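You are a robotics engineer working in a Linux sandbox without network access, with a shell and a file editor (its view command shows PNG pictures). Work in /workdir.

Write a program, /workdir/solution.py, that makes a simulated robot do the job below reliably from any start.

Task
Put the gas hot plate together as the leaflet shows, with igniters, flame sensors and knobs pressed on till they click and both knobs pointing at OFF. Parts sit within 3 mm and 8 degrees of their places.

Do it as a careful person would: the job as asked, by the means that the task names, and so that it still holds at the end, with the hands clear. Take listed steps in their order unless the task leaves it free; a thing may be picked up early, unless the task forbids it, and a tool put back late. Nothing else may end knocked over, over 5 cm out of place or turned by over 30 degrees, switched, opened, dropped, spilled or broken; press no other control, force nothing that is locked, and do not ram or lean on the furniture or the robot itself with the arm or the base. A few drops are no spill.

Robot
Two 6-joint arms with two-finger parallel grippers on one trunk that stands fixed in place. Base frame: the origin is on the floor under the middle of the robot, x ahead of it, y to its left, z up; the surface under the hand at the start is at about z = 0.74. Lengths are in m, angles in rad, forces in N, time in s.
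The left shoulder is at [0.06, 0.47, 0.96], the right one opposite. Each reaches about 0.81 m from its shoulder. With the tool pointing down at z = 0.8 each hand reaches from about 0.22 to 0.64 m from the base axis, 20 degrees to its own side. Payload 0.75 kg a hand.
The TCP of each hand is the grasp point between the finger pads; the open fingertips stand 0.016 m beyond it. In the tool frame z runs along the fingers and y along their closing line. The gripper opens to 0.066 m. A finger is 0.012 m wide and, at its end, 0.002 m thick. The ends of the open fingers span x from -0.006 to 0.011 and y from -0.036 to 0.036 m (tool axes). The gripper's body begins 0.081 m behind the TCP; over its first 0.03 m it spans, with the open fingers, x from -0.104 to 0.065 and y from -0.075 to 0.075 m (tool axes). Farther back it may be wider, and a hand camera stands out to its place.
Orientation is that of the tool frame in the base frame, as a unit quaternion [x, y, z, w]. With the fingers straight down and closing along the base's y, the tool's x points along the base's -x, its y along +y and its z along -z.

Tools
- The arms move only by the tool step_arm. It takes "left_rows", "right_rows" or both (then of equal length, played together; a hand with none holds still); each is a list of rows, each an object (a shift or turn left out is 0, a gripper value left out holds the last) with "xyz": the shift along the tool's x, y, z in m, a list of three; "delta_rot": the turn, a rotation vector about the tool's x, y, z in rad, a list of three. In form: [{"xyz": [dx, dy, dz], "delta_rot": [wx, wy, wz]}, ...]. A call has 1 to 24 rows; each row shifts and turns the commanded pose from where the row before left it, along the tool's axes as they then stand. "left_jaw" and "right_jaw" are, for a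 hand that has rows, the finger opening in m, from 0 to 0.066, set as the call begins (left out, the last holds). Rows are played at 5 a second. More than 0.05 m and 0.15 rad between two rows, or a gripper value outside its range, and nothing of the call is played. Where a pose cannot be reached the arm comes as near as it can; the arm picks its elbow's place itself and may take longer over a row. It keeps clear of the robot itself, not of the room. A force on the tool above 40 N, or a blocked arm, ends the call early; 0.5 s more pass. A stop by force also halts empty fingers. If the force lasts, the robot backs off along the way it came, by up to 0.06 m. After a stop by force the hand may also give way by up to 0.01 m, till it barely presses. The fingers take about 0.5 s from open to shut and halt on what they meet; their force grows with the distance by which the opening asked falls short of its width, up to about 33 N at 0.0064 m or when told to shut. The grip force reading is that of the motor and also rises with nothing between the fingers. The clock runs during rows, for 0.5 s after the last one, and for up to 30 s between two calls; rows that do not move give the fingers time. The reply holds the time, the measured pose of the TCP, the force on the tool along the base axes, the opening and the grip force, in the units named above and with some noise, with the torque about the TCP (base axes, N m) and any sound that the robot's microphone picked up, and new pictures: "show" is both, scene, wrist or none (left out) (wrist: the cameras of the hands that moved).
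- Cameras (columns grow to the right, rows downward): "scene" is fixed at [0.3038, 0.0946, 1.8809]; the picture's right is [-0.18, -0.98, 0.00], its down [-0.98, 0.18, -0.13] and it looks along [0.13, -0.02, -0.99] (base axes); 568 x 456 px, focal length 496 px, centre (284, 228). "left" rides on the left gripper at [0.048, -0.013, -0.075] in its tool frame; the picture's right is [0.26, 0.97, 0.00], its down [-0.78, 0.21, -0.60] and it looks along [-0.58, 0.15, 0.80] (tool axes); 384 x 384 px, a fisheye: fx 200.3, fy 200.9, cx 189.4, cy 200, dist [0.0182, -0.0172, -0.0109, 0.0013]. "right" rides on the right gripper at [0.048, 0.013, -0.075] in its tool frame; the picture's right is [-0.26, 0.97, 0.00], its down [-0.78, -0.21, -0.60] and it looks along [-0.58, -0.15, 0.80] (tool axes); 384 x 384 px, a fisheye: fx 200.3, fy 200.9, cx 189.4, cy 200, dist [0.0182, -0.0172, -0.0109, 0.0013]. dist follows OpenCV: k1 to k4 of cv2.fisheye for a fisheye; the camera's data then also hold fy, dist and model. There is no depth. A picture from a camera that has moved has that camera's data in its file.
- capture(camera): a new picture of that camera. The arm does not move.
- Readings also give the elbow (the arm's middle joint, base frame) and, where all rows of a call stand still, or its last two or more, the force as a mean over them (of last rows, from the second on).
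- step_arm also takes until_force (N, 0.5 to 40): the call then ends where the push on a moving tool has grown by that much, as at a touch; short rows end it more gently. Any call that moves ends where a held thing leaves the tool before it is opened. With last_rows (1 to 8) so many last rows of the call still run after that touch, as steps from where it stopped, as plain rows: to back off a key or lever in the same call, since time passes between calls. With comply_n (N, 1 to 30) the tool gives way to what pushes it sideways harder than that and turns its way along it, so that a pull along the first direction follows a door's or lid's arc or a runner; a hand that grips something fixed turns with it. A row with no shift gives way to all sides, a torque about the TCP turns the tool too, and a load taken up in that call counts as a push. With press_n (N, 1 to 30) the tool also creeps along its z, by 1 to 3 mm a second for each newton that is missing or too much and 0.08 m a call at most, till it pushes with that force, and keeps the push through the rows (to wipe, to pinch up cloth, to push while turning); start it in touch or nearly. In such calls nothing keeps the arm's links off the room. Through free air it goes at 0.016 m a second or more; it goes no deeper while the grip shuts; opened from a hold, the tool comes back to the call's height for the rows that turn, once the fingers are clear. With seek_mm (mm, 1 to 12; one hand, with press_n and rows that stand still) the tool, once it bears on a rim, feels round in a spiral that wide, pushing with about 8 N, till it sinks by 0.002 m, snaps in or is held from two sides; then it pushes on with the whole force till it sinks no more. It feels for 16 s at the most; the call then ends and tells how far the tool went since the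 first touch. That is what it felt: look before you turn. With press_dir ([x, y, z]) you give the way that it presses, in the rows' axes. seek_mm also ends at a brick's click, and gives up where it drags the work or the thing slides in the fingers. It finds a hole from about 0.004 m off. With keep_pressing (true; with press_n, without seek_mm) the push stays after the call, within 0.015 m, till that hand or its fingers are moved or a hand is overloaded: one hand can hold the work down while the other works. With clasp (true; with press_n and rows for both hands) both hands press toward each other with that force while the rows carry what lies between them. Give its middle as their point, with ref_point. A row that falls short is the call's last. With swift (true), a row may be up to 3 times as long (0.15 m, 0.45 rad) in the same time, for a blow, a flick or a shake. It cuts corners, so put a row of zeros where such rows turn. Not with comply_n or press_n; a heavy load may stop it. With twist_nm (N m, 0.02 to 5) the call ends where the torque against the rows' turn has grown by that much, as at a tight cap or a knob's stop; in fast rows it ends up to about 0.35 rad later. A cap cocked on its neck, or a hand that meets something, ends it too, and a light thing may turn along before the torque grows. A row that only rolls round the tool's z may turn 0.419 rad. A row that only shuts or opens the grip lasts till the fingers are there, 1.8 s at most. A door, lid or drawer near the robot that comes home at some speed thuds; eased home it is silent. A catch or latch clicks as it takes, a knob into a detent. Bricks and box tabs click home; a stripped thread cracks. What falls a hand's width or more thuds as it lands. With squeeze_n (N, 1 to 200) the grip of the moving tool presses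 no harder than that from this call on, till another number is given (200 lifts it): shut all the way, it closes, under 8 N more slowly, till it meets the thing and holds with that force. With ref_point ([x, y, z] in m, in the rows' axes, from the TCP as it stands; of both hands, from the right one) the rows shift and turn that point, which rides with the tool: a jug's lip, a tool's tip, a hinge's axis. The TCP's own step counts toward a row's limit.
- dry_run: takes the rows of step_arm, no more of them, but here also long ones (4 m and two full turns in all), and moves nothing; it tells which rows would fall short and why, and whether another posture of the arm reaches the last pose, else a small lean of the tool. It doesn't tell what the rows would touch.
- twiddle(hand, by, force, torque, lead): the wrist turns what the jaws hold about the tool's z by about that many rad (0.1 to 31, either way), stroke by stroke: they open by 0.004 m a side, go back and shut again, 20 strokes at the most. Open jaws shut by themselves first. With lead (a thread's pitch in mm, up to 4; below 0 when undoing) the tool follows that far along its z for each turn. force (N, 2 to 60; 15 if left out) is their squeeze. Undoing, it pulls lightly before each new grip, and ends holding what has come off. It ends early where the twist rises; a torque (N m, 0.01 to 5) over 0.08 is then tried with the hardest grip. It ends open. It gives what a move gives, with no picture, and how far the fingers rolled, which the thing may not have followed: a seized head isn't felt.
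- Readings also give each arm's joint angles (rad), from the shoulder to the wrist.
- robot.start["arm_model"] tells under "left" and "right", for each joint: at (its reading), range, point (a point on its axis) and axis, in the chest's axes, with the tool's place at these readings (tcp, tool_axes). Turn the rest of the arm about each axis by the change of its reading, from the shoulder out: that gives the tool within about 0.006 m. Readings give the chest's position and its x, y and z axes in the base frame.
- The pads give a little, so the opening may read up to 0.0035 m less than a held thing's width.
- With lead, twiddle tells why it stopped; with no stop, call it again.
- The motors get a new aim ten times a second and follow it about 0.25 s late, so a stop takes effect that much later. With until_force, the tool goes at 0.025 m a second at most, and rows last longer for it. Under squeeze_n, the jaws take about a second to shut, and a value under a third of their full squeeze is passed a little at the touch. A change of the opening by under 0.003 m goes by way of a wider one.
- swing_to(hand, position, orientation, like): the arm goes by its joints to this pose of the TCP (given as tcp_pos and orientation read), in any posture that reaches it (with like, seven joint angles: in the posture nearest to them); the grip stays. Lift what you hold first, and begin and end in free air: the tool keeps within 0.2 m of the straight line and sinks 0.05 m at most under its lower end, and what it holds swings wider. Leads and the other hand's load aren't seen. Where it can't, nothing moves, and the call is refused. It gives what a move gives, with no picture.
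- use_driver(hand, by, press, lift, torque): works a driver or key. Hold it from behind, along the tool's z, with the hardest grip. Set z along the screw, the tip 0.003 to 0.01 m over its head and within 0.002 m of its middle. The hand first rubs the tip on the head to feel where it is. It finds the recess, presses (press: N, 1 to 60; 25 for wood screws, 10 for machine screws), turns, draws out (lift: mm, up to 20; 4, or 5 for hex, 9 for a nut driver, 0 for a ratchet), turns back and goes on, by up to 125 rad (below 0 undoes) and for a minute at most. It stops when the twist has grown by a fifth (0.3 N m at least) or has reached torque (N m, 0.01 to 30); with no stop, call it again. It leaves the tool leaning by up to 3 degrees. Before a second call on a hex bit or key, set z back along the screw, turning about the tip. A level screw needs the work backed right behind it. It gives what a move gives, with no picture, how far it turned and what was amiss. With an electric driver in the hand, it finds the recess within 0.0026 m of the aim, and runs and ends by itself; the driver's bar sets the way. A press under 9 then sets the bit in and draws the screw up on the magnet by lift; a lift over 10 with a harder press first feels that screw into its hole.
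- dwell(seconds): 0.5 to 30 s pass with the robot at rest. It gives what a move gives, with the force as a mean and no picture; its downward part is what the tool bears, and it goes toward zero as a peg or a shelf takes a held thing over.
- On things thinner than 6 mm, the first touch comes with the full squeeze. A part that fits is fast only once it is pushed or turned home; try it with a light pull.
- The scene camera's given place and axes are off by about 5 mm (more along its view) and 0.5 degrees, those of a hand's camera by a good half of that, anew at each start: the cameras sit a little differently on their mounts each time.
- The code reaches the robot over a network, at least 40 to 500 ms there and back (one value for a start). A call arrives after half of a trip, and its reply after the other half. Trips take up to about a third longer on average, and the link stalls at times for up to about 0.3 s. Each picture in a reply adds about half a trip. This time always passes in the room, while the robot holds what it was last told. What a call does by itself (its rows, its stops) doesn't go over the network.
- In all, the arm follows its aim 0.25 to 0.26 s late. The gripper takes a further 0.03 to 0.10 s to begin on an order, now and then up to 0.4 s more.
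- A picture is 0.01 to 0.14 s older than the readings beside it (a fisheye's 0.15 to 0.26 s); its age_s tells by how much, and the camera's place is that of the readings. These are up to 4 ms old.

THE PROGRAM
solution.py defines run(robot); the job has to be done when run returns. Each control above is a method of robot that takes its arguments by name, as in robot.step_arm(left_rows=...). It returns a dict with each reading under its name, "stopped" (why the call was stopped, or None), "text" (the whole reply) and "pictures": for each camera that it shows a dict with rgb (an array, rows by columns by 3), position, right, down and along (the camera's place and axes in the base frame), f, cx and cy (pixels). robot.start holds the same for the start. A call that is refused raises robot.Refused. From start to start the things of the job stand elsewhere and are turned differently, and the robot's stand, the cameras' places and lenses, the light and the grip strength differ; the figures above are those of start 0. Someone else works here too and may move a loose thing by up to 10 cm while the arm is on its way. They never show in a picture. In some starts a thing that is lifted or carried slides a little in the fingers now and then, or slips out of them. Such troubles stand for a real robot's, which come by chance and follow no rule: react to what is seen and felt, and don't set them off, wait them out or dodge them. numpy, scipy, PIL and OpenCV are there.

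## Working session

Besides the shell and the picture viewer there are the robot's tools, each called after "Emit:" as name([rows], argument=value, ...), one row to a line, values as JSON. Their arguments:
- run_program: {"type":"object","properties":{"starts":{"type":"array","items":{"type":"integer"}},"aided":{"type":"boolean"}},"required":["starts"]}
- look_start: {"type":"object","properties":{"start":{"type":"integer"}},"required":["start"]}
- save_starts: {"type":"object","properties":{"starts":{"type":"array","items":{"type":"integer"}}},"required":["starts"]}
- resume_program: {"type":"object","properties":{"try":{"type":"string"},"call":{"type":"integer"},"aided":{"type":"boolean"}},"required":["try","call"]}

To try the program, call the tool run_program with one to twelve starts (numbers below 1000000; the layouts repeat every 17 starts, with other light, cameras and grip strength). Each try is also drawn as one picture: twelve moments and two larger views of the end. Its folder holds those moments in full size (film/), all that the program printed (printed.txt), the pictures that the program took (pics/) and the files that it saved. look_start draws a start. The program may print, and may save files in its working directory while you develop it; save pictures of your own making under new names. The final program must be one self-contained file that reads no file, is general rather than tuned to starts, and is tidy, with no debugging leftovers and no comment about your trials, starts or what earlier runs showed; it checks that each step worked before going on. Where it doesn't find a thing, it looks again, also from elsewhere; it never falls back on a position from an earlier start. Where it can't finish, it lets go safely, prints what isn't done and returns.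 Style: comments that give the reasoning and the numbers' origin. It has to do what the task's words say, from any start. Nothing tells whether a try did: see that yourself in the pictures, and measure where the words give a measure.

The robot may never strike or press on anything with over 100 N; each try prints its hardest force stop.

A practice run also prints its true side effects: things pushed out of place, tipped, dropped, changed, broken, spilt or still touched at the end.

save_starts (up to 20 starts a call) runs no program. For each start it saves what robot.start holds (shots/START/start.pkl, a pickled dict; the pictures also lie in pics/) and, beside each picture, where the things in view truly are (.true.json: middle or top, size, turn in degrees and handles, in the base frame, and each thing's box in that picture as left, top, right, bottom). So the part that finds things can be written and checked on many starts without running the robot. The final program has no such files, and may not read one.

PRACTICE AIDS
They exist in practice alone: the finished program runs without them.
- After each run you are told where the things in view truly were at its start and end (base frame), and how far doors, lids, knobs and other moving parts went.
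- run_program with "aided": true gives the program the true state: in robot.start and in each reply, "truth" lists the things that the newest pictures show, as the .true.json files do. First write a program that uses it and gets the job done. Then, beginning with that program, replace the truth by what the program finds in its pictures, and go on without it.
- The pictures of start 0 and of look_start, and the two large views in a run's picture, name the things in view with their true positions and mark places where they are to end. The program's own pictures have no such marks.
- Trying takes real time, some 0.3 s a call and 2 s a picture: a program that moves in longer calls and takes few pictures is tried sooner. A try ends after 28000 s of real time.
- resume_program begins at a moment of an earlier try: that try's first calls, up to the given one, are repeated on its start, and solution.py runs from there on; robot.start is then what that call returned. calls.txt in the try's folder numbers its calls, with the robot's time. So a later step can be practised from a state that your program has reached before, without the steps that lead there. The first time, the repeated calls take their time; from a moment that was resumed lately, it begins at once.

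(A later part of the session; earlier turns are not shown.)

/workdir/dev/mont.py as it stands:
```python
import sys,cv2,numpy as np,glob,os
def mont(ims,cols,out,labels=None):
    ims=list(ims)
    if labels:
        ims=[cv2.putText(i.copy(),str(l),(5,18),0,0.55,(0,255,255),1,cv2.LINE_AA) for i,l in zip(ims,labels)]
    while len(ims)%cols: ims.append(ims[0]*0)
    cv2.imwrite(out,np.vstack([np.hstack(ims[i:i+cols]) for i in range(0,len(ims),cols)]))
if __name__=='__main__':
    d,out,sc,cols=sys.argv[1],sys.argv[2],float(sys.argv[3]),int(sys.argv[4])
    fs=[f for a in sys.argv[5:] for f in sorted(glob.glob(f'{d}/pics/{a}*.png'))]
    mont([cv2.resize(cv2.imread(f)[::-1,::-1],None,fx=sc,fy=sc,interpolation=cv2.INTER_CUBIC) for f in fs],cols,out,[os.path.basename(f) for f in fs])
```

View /workdir/runs/004_start4/film.png

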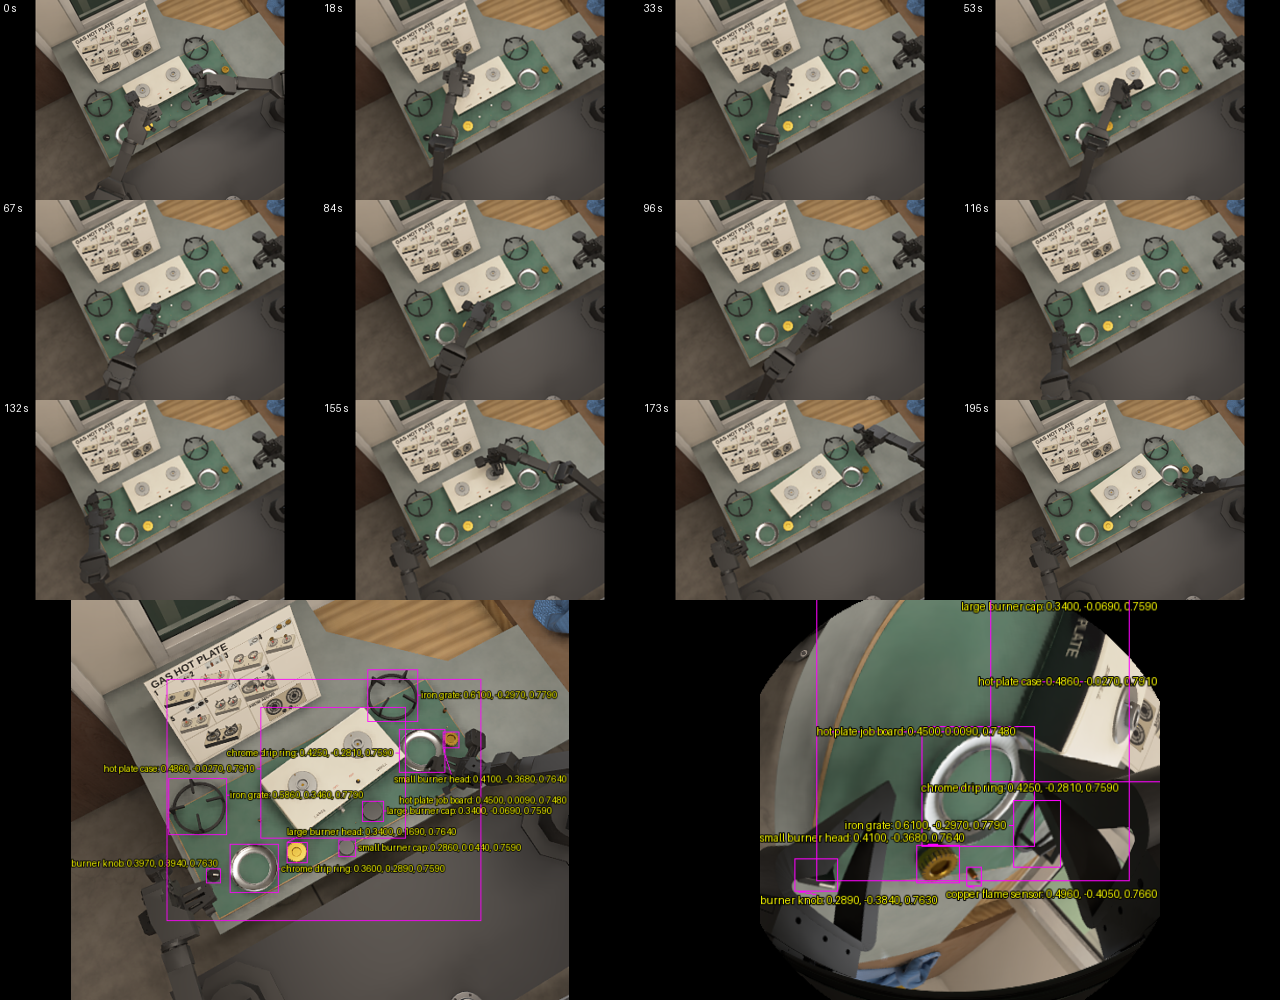

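```bash
cd /workdir; ls runs/004_start4/pics/*.png | xargs -n1 basename | tr '\n' ' '; cat > dev/mlog.py <<'E'
import sys,pickle,cv2,numpy as np
sys.path.insert(0,'/workdir/dev')
from mont import mont
def pics(d):
    L=pickle.load(open(d+'/log.pkl','rb'));out=[]
    for e in L:
        r=e[-1]
        for c,p in r['pictures'].items():
            out.append((e[0],c,p,r,e))
    return out
if __name__=='__main__':
    d,out,sc,cols=sys.argv[1],sys.argv[2],float(sys.argv[3]),int(sys.argv[4])
    P=pics(d)
    if len(sys.argv)==5: print([(i,p[0],p[1]) for i,p in enumerate(P)])
    else:
        idx=[int(a) for a in sys.argv[5:]]
        mont([cv2.resize(P[i][2]['rgb'][::-1,::-1,::-1],None,fx=sc,fy=sc,interpolation=cv2.INTER_CUBIC) for i in idx],cols,out,[f'{i} {P[i][0]}' for i in idx])
E
python3 dev/mlog.py runs/004_start4 x 1 1; python3 dev/mlog.py runs/004_start4 tmp/a.png 2.2 2 4 5 6 7
```

```text
000_left.png 000_right.png 000_scene.png 002_left.png 002_scene.png 003_left.png 004_left.png 005_left.png 007_left.png 009_left.png 011_left.png 012_left.png 013_left.png 014_left.png 016_left.png 017_left.png 019_left.png 020_left.png 022_left.png 023_left.png 024_left.png 026_left.png 027_left.png 029_left.png 030_left.png 033_left.png 034_left.png 036_left.png 037_left.png 040_left.png 042_left.png 043_left.png 044_left.png 047_left.png 048_left.png 050_left.png 051_left.png 054_left.png 056_left.png 057_left.png 058_left.png 061_left.png 062_left.png 064_left.png 065_left.png 069_left.png 070_left.png 071_left.png 073_left.png 074_left.png 077_right.png 077_scene.png 078_right.png 079_right.png 080_right.png 081_right.png 083_right.png 085_right.png 086_right.png 088_right.png 089_right.png 092_right.png 093_right.png 094_right.png 095_right.png 098_right.png 099_right.png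 100_right.png 101_right.png [(0, 'high', 'scene'), (1, 'high', 'left'), (2, 'leaf', 'left'), (3, 'leaf', 'left'), (4, 'leaf', 'left'), (5, 'leaf', 'left'), (6, 'burner', 'left'), (7, 'burner', 'left'), (8, 'burner', 'left'), (9, 'burner', 'left'), (10, 'burner', 'left'), (11, 'burner', 'left'), (12, 'burner', 'left'), (13, 'burner', 'left'), (14, 'burner', 'left'), (15, 'burner', 'left'), (16, 'spindle', 'left'), (17, 'spindle', 'left'), (18, 'spindle', 'left'), (19, 'spindle', 'left'), (20, 'spindle', 'left'), (21, 'spindle', 'left'), (22, 'head', 'left'), (23, 'head', 'left'), (24, 'head', 'left'), (25, 'head', 'left'), (26, 'ign', 'left'), (27, 'ign', 'left'), (28, 'ign', 'left'), (29, 'ign', 'left'), (30, 'cap', 'left'), (31, 'cap', 'left'), (32, 'cap', 'left'), (33, 'cap', 'left'), (34, 'ring', 'left'), (35, 'ring', 'left'), (36, 'ring', 'left'), (37, 'ring', 'left'), (38, 'knob', 'left'), (39, 'knob', 'left'), (40, 'knob', 'left'), (41, 'knob', 'left'), (42, 'grate', 'left'), (43, 'grate', 'left'), (44, 'grate', 'left'), (45, 'grate', 'left'), (46, 'grate', 'left'), (47, '', 'scene'), (48, '', 'right'), (49, 'burner', 'right'), (50, 'burner', 'right'), (51, 'burner', 'right'), (52, 'burner', 'right'), (53, 'burner', 'right'), (54, 'sensor', 'right'), (55, 'sensor', 'right'), (56, 'sensor', 'right'), (57, 'sensor', 'right'), (58, 'head', 'right'), (59, 'head', 'right'), (60, 'head', 'right'), (61, 'head', 'right'), (62, 'knob', 'right'), (63, 'knob', 'right'), (64, 'knob', 'right'), (65, 'knob', 'right')]
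```

View /workdir/tmp/a.png

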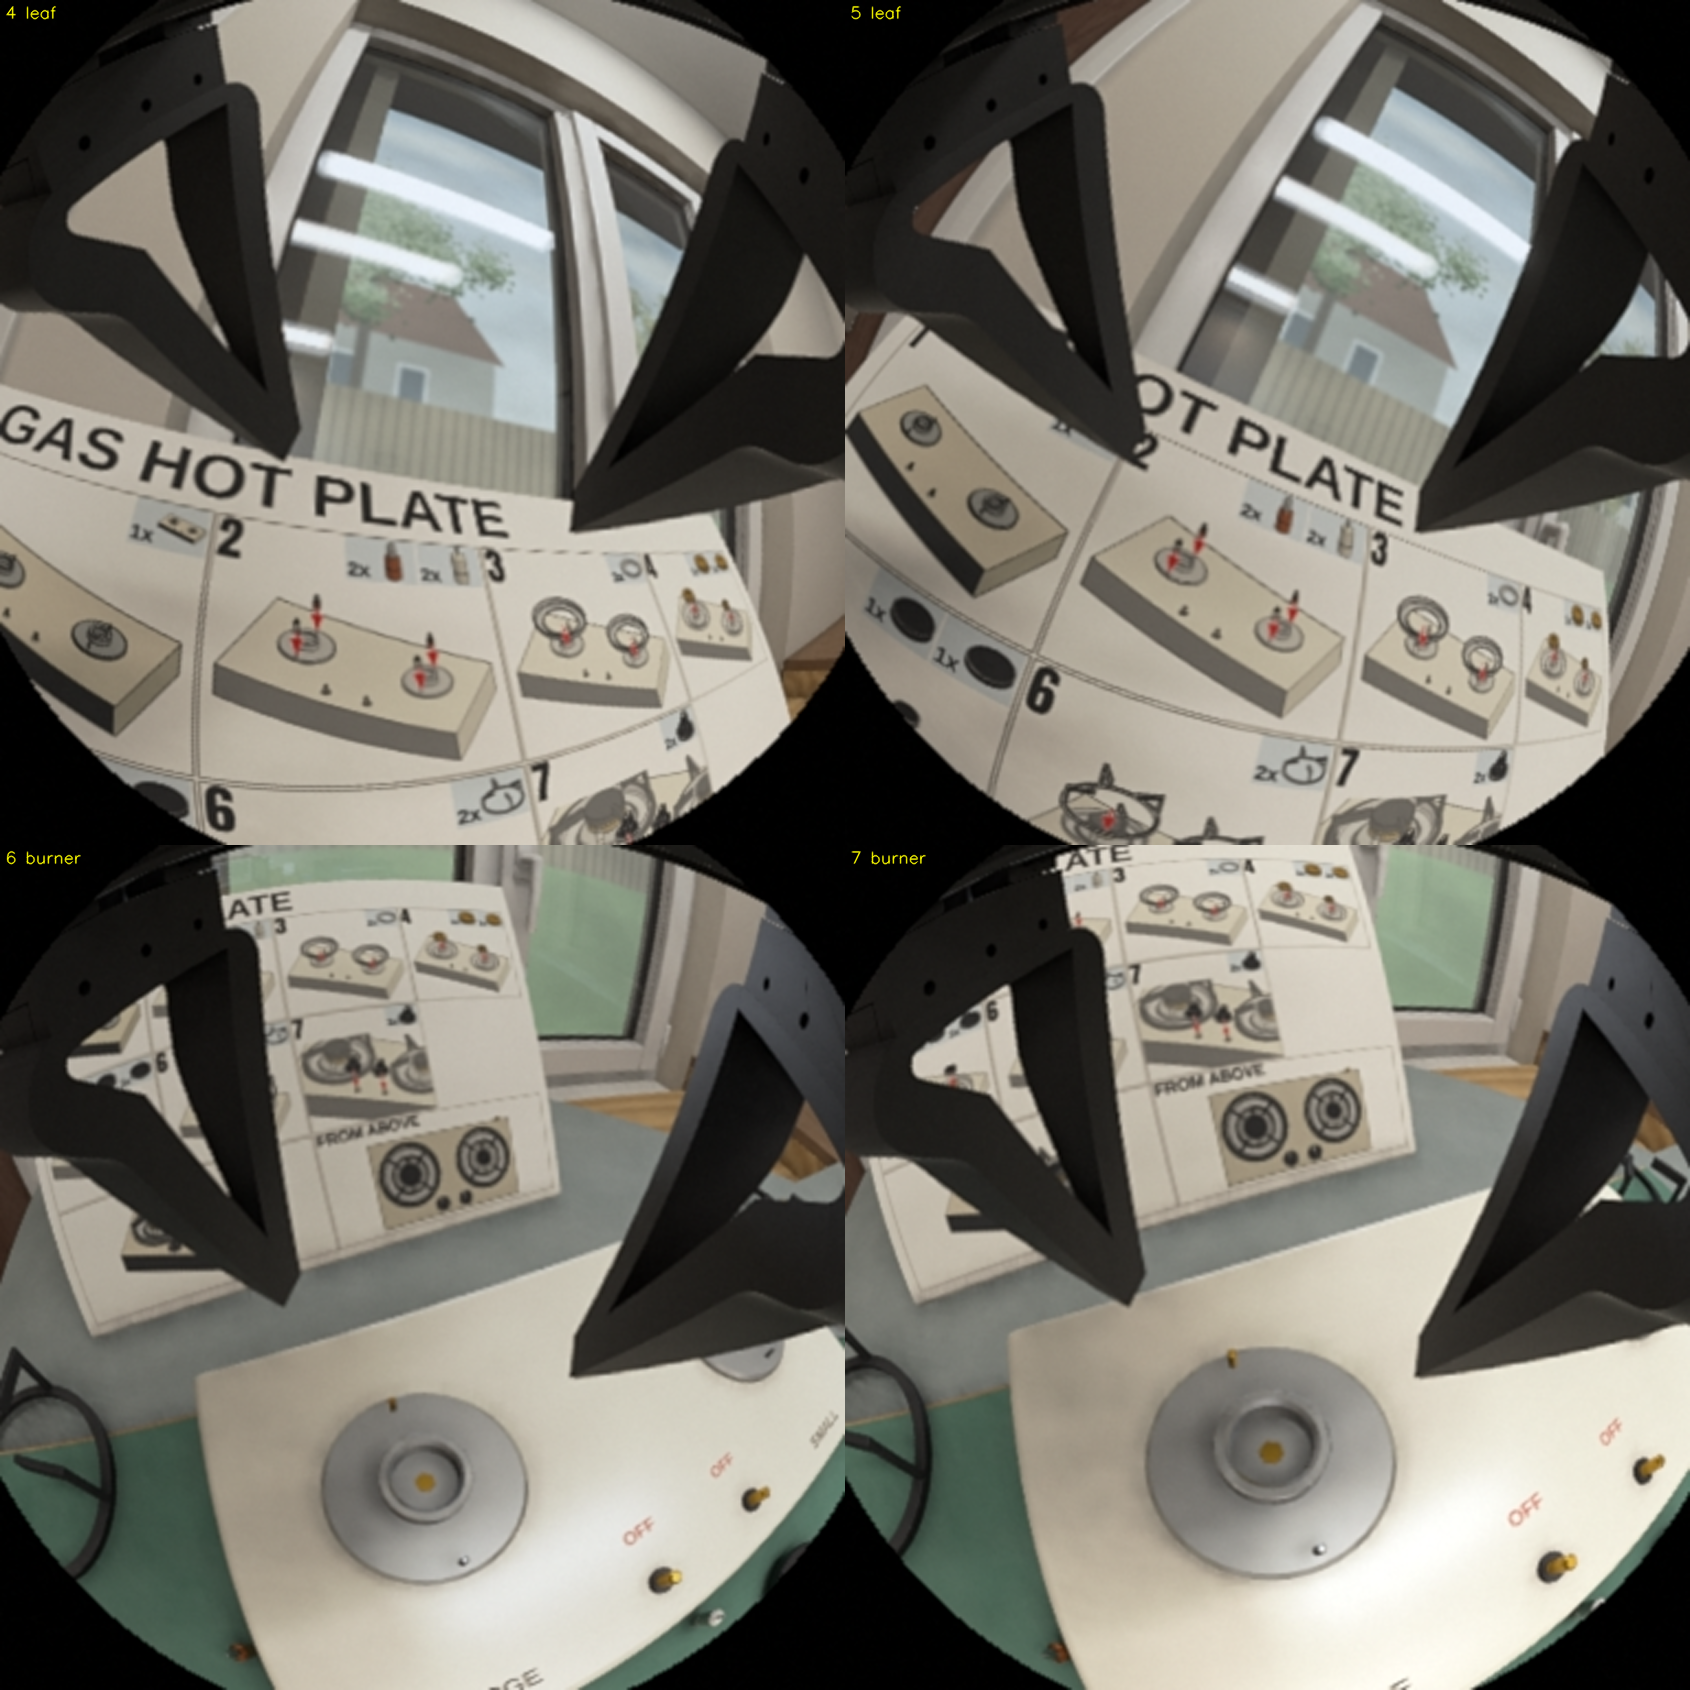

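```bash
cd /workdir; cat > tmp/t.py <<'E'
import sys;sys.path.insert(0,'dev')
from mlog import *
P=pics('runs/004_start4')
ims=[]
for i,(x,y) in ((4,(95,240)),(5,(120,215)),(3,(80,255))):
    im=P[i][2]['rgb'][::-1,::-1,::-1]
    ims.append(cv2.resize(im[y:y+100,x:x+135],None,fx=6,fy=6,interpolation=cv2.INTER_CUBIC))
im=P[7][2]['rgb'][::-1,::-1,::-1]
ims.append(cv2.resize(im[60:160,120:255],None,fx=6,fy=6,interpolation=cv2.INTER_CUBIC))
mont(ims,2,'tmp/a.png')
E
python3 tmp/t.py; python3 dev/mlog.py runs/004_start4 tmp/b.png 2.2 2 8 9 12 14
```

```text
(no output)
```

View /workdir/tmp/a.png

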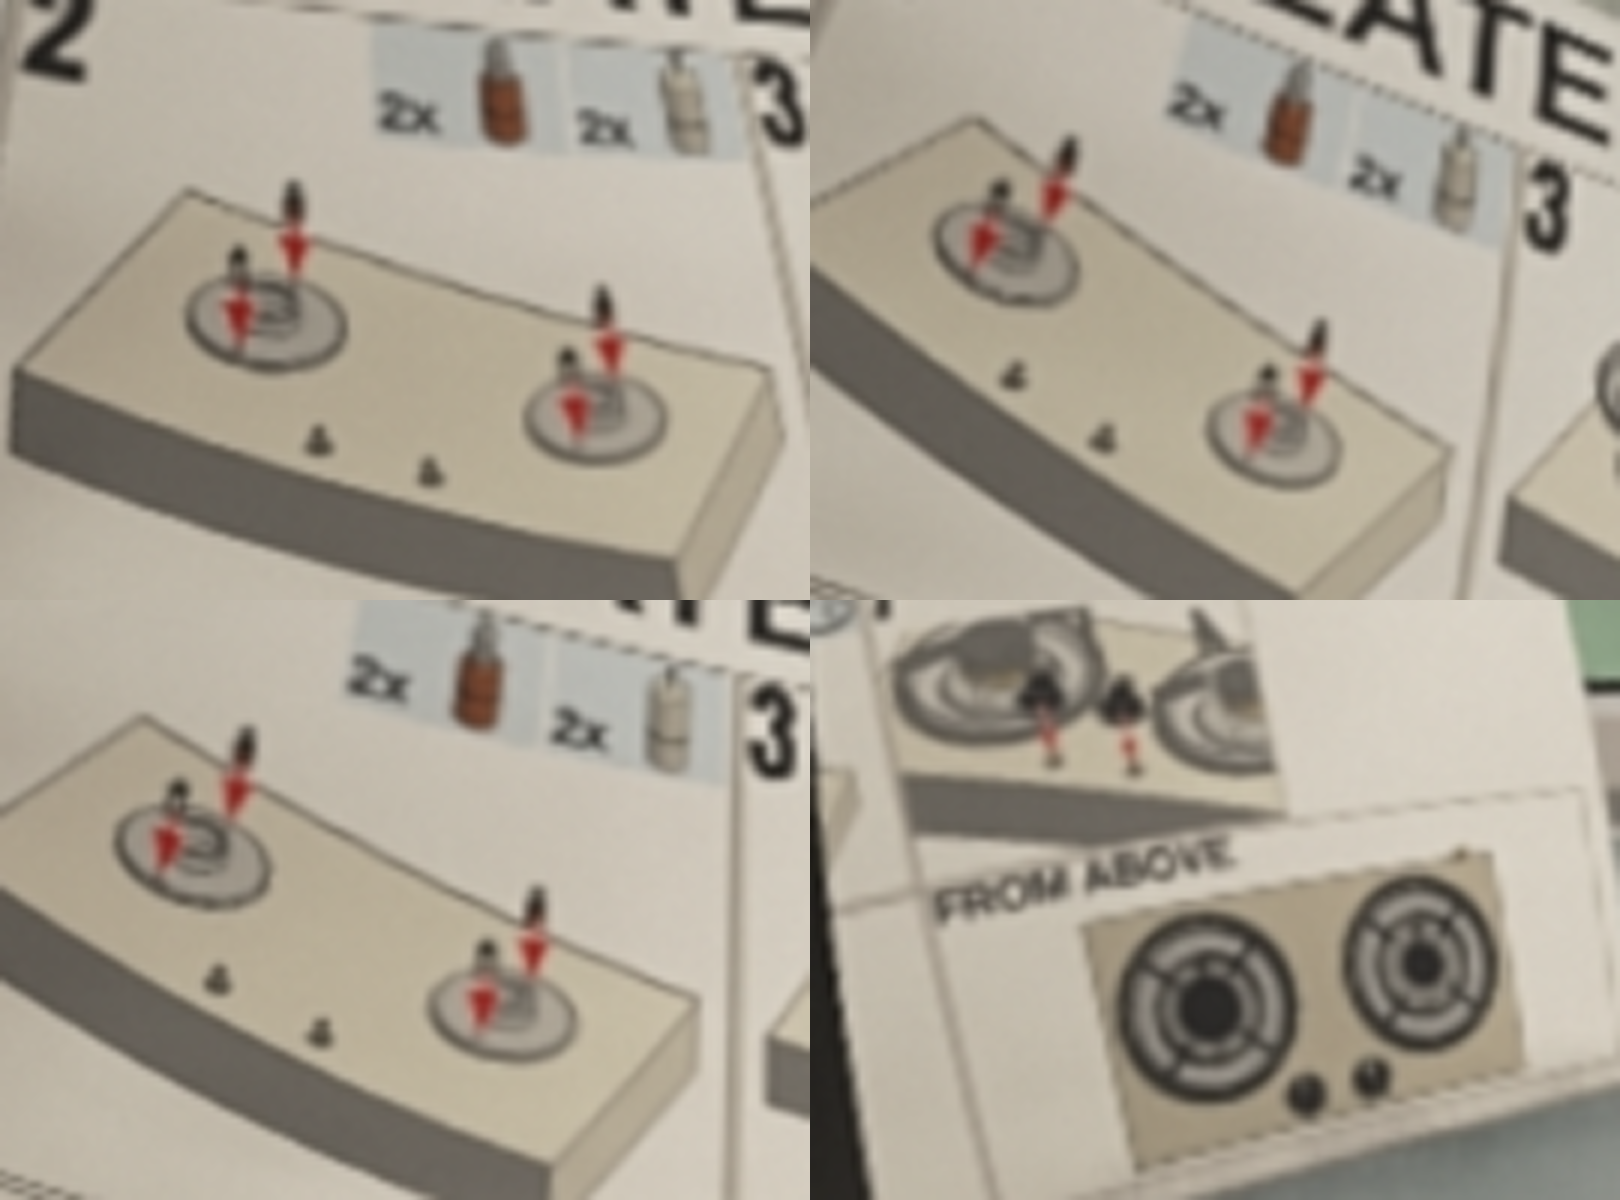

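View /workdir/tmp/b.png

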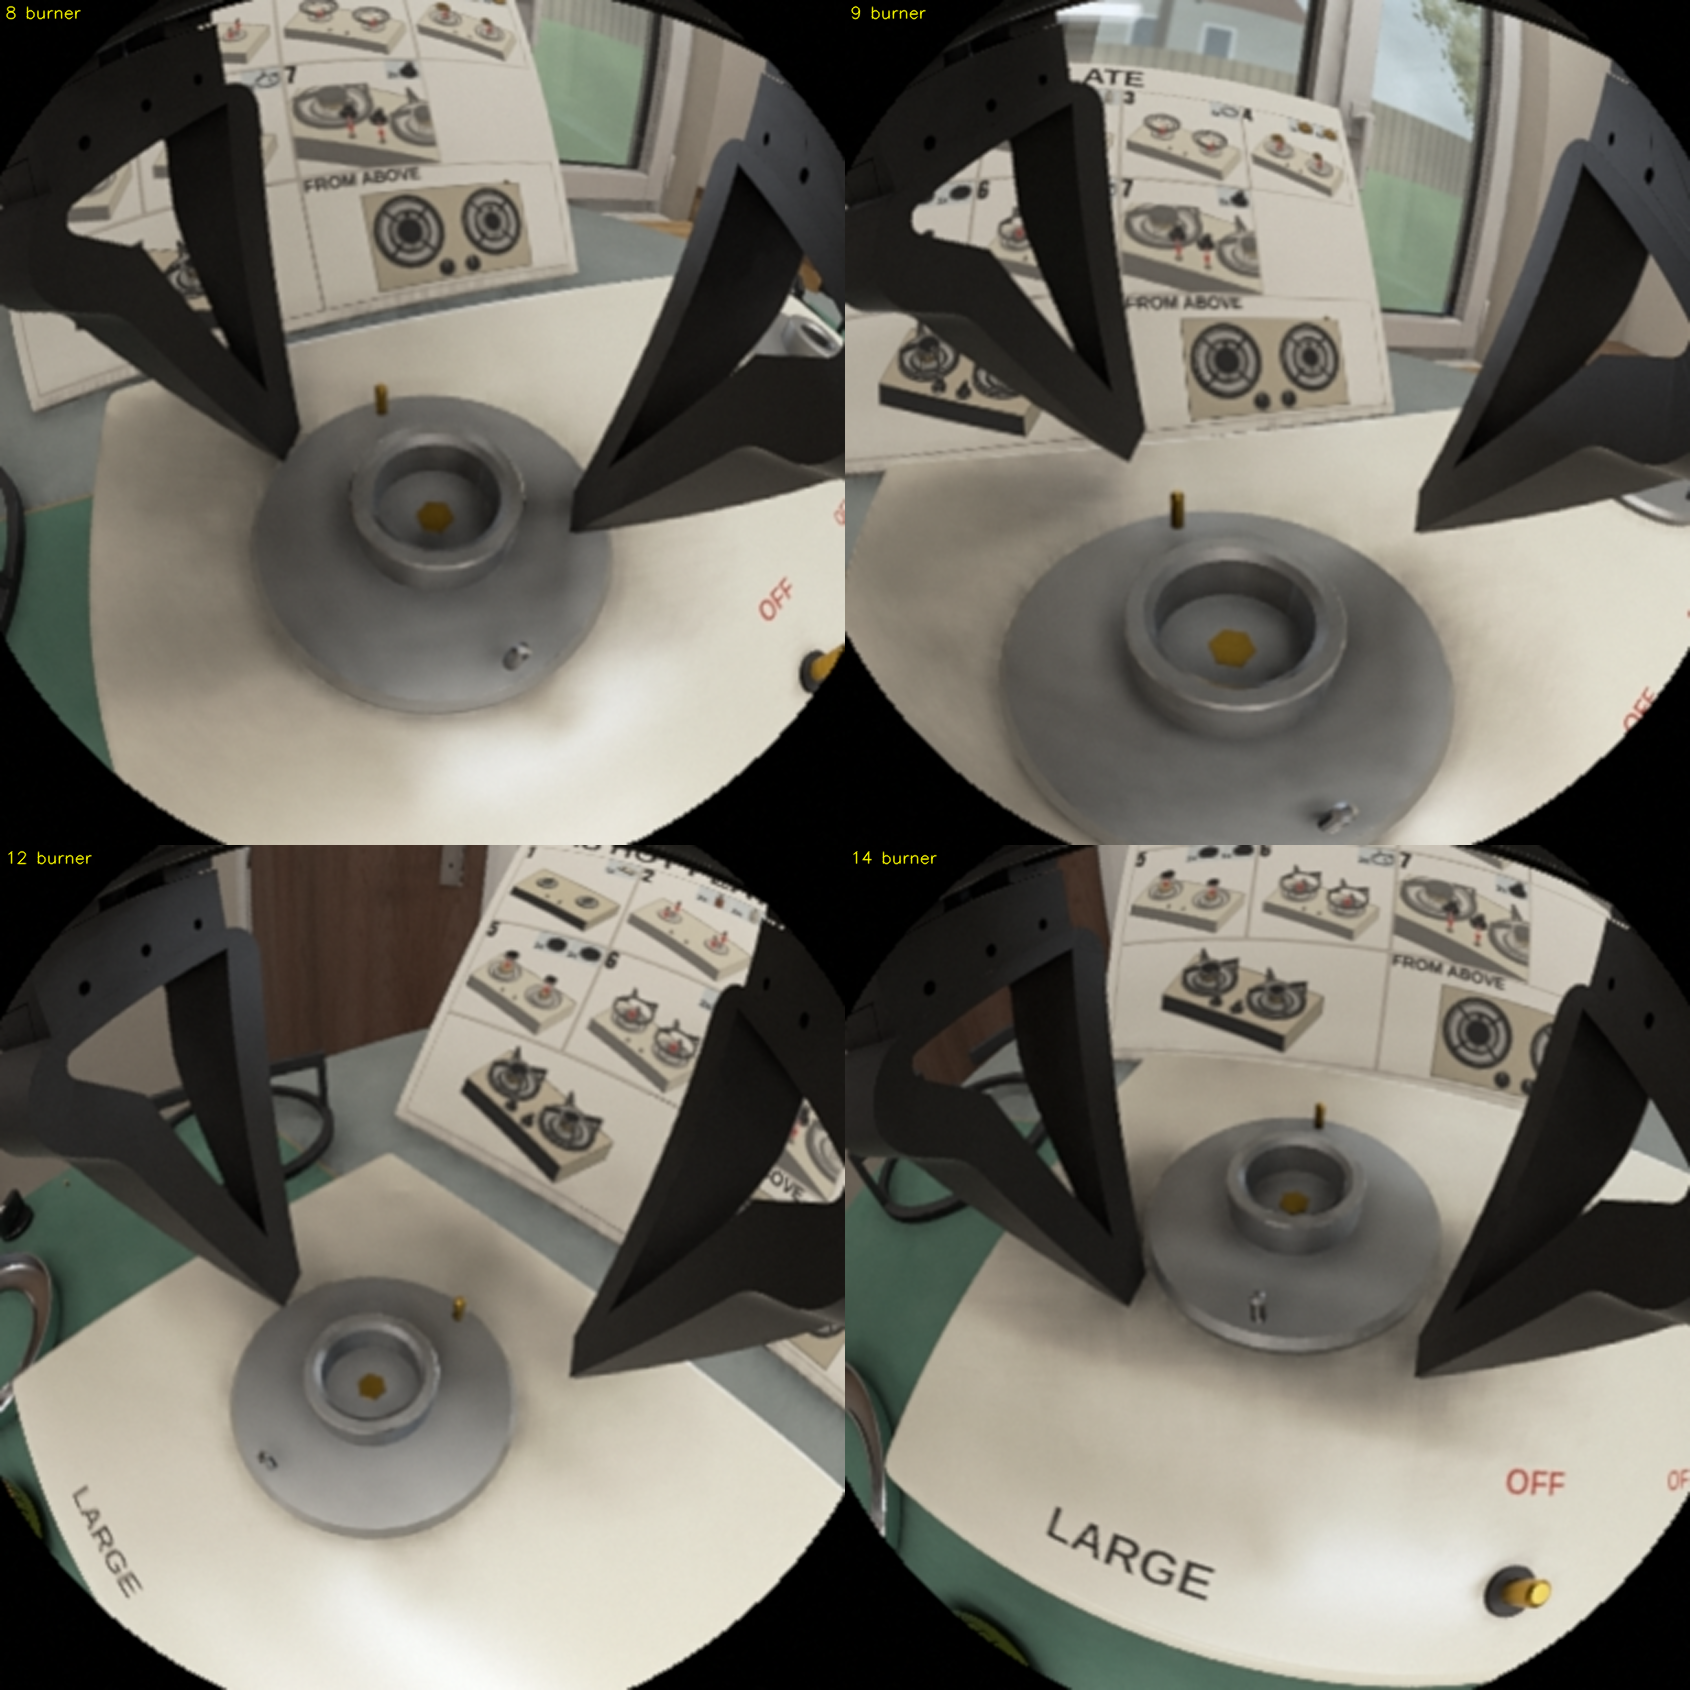

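```bash
cd /workdir; python3 dev/mlog.py runs/004_start4 tmp/a.png 1.5 3 17 21 24 28 32 36 40 43 44; python3 dev/mlog.py runs/004_start4 tmp/b.png 1.5 3 45 50 53 55 56 59 60 61 63
```

```text
(no output)
```

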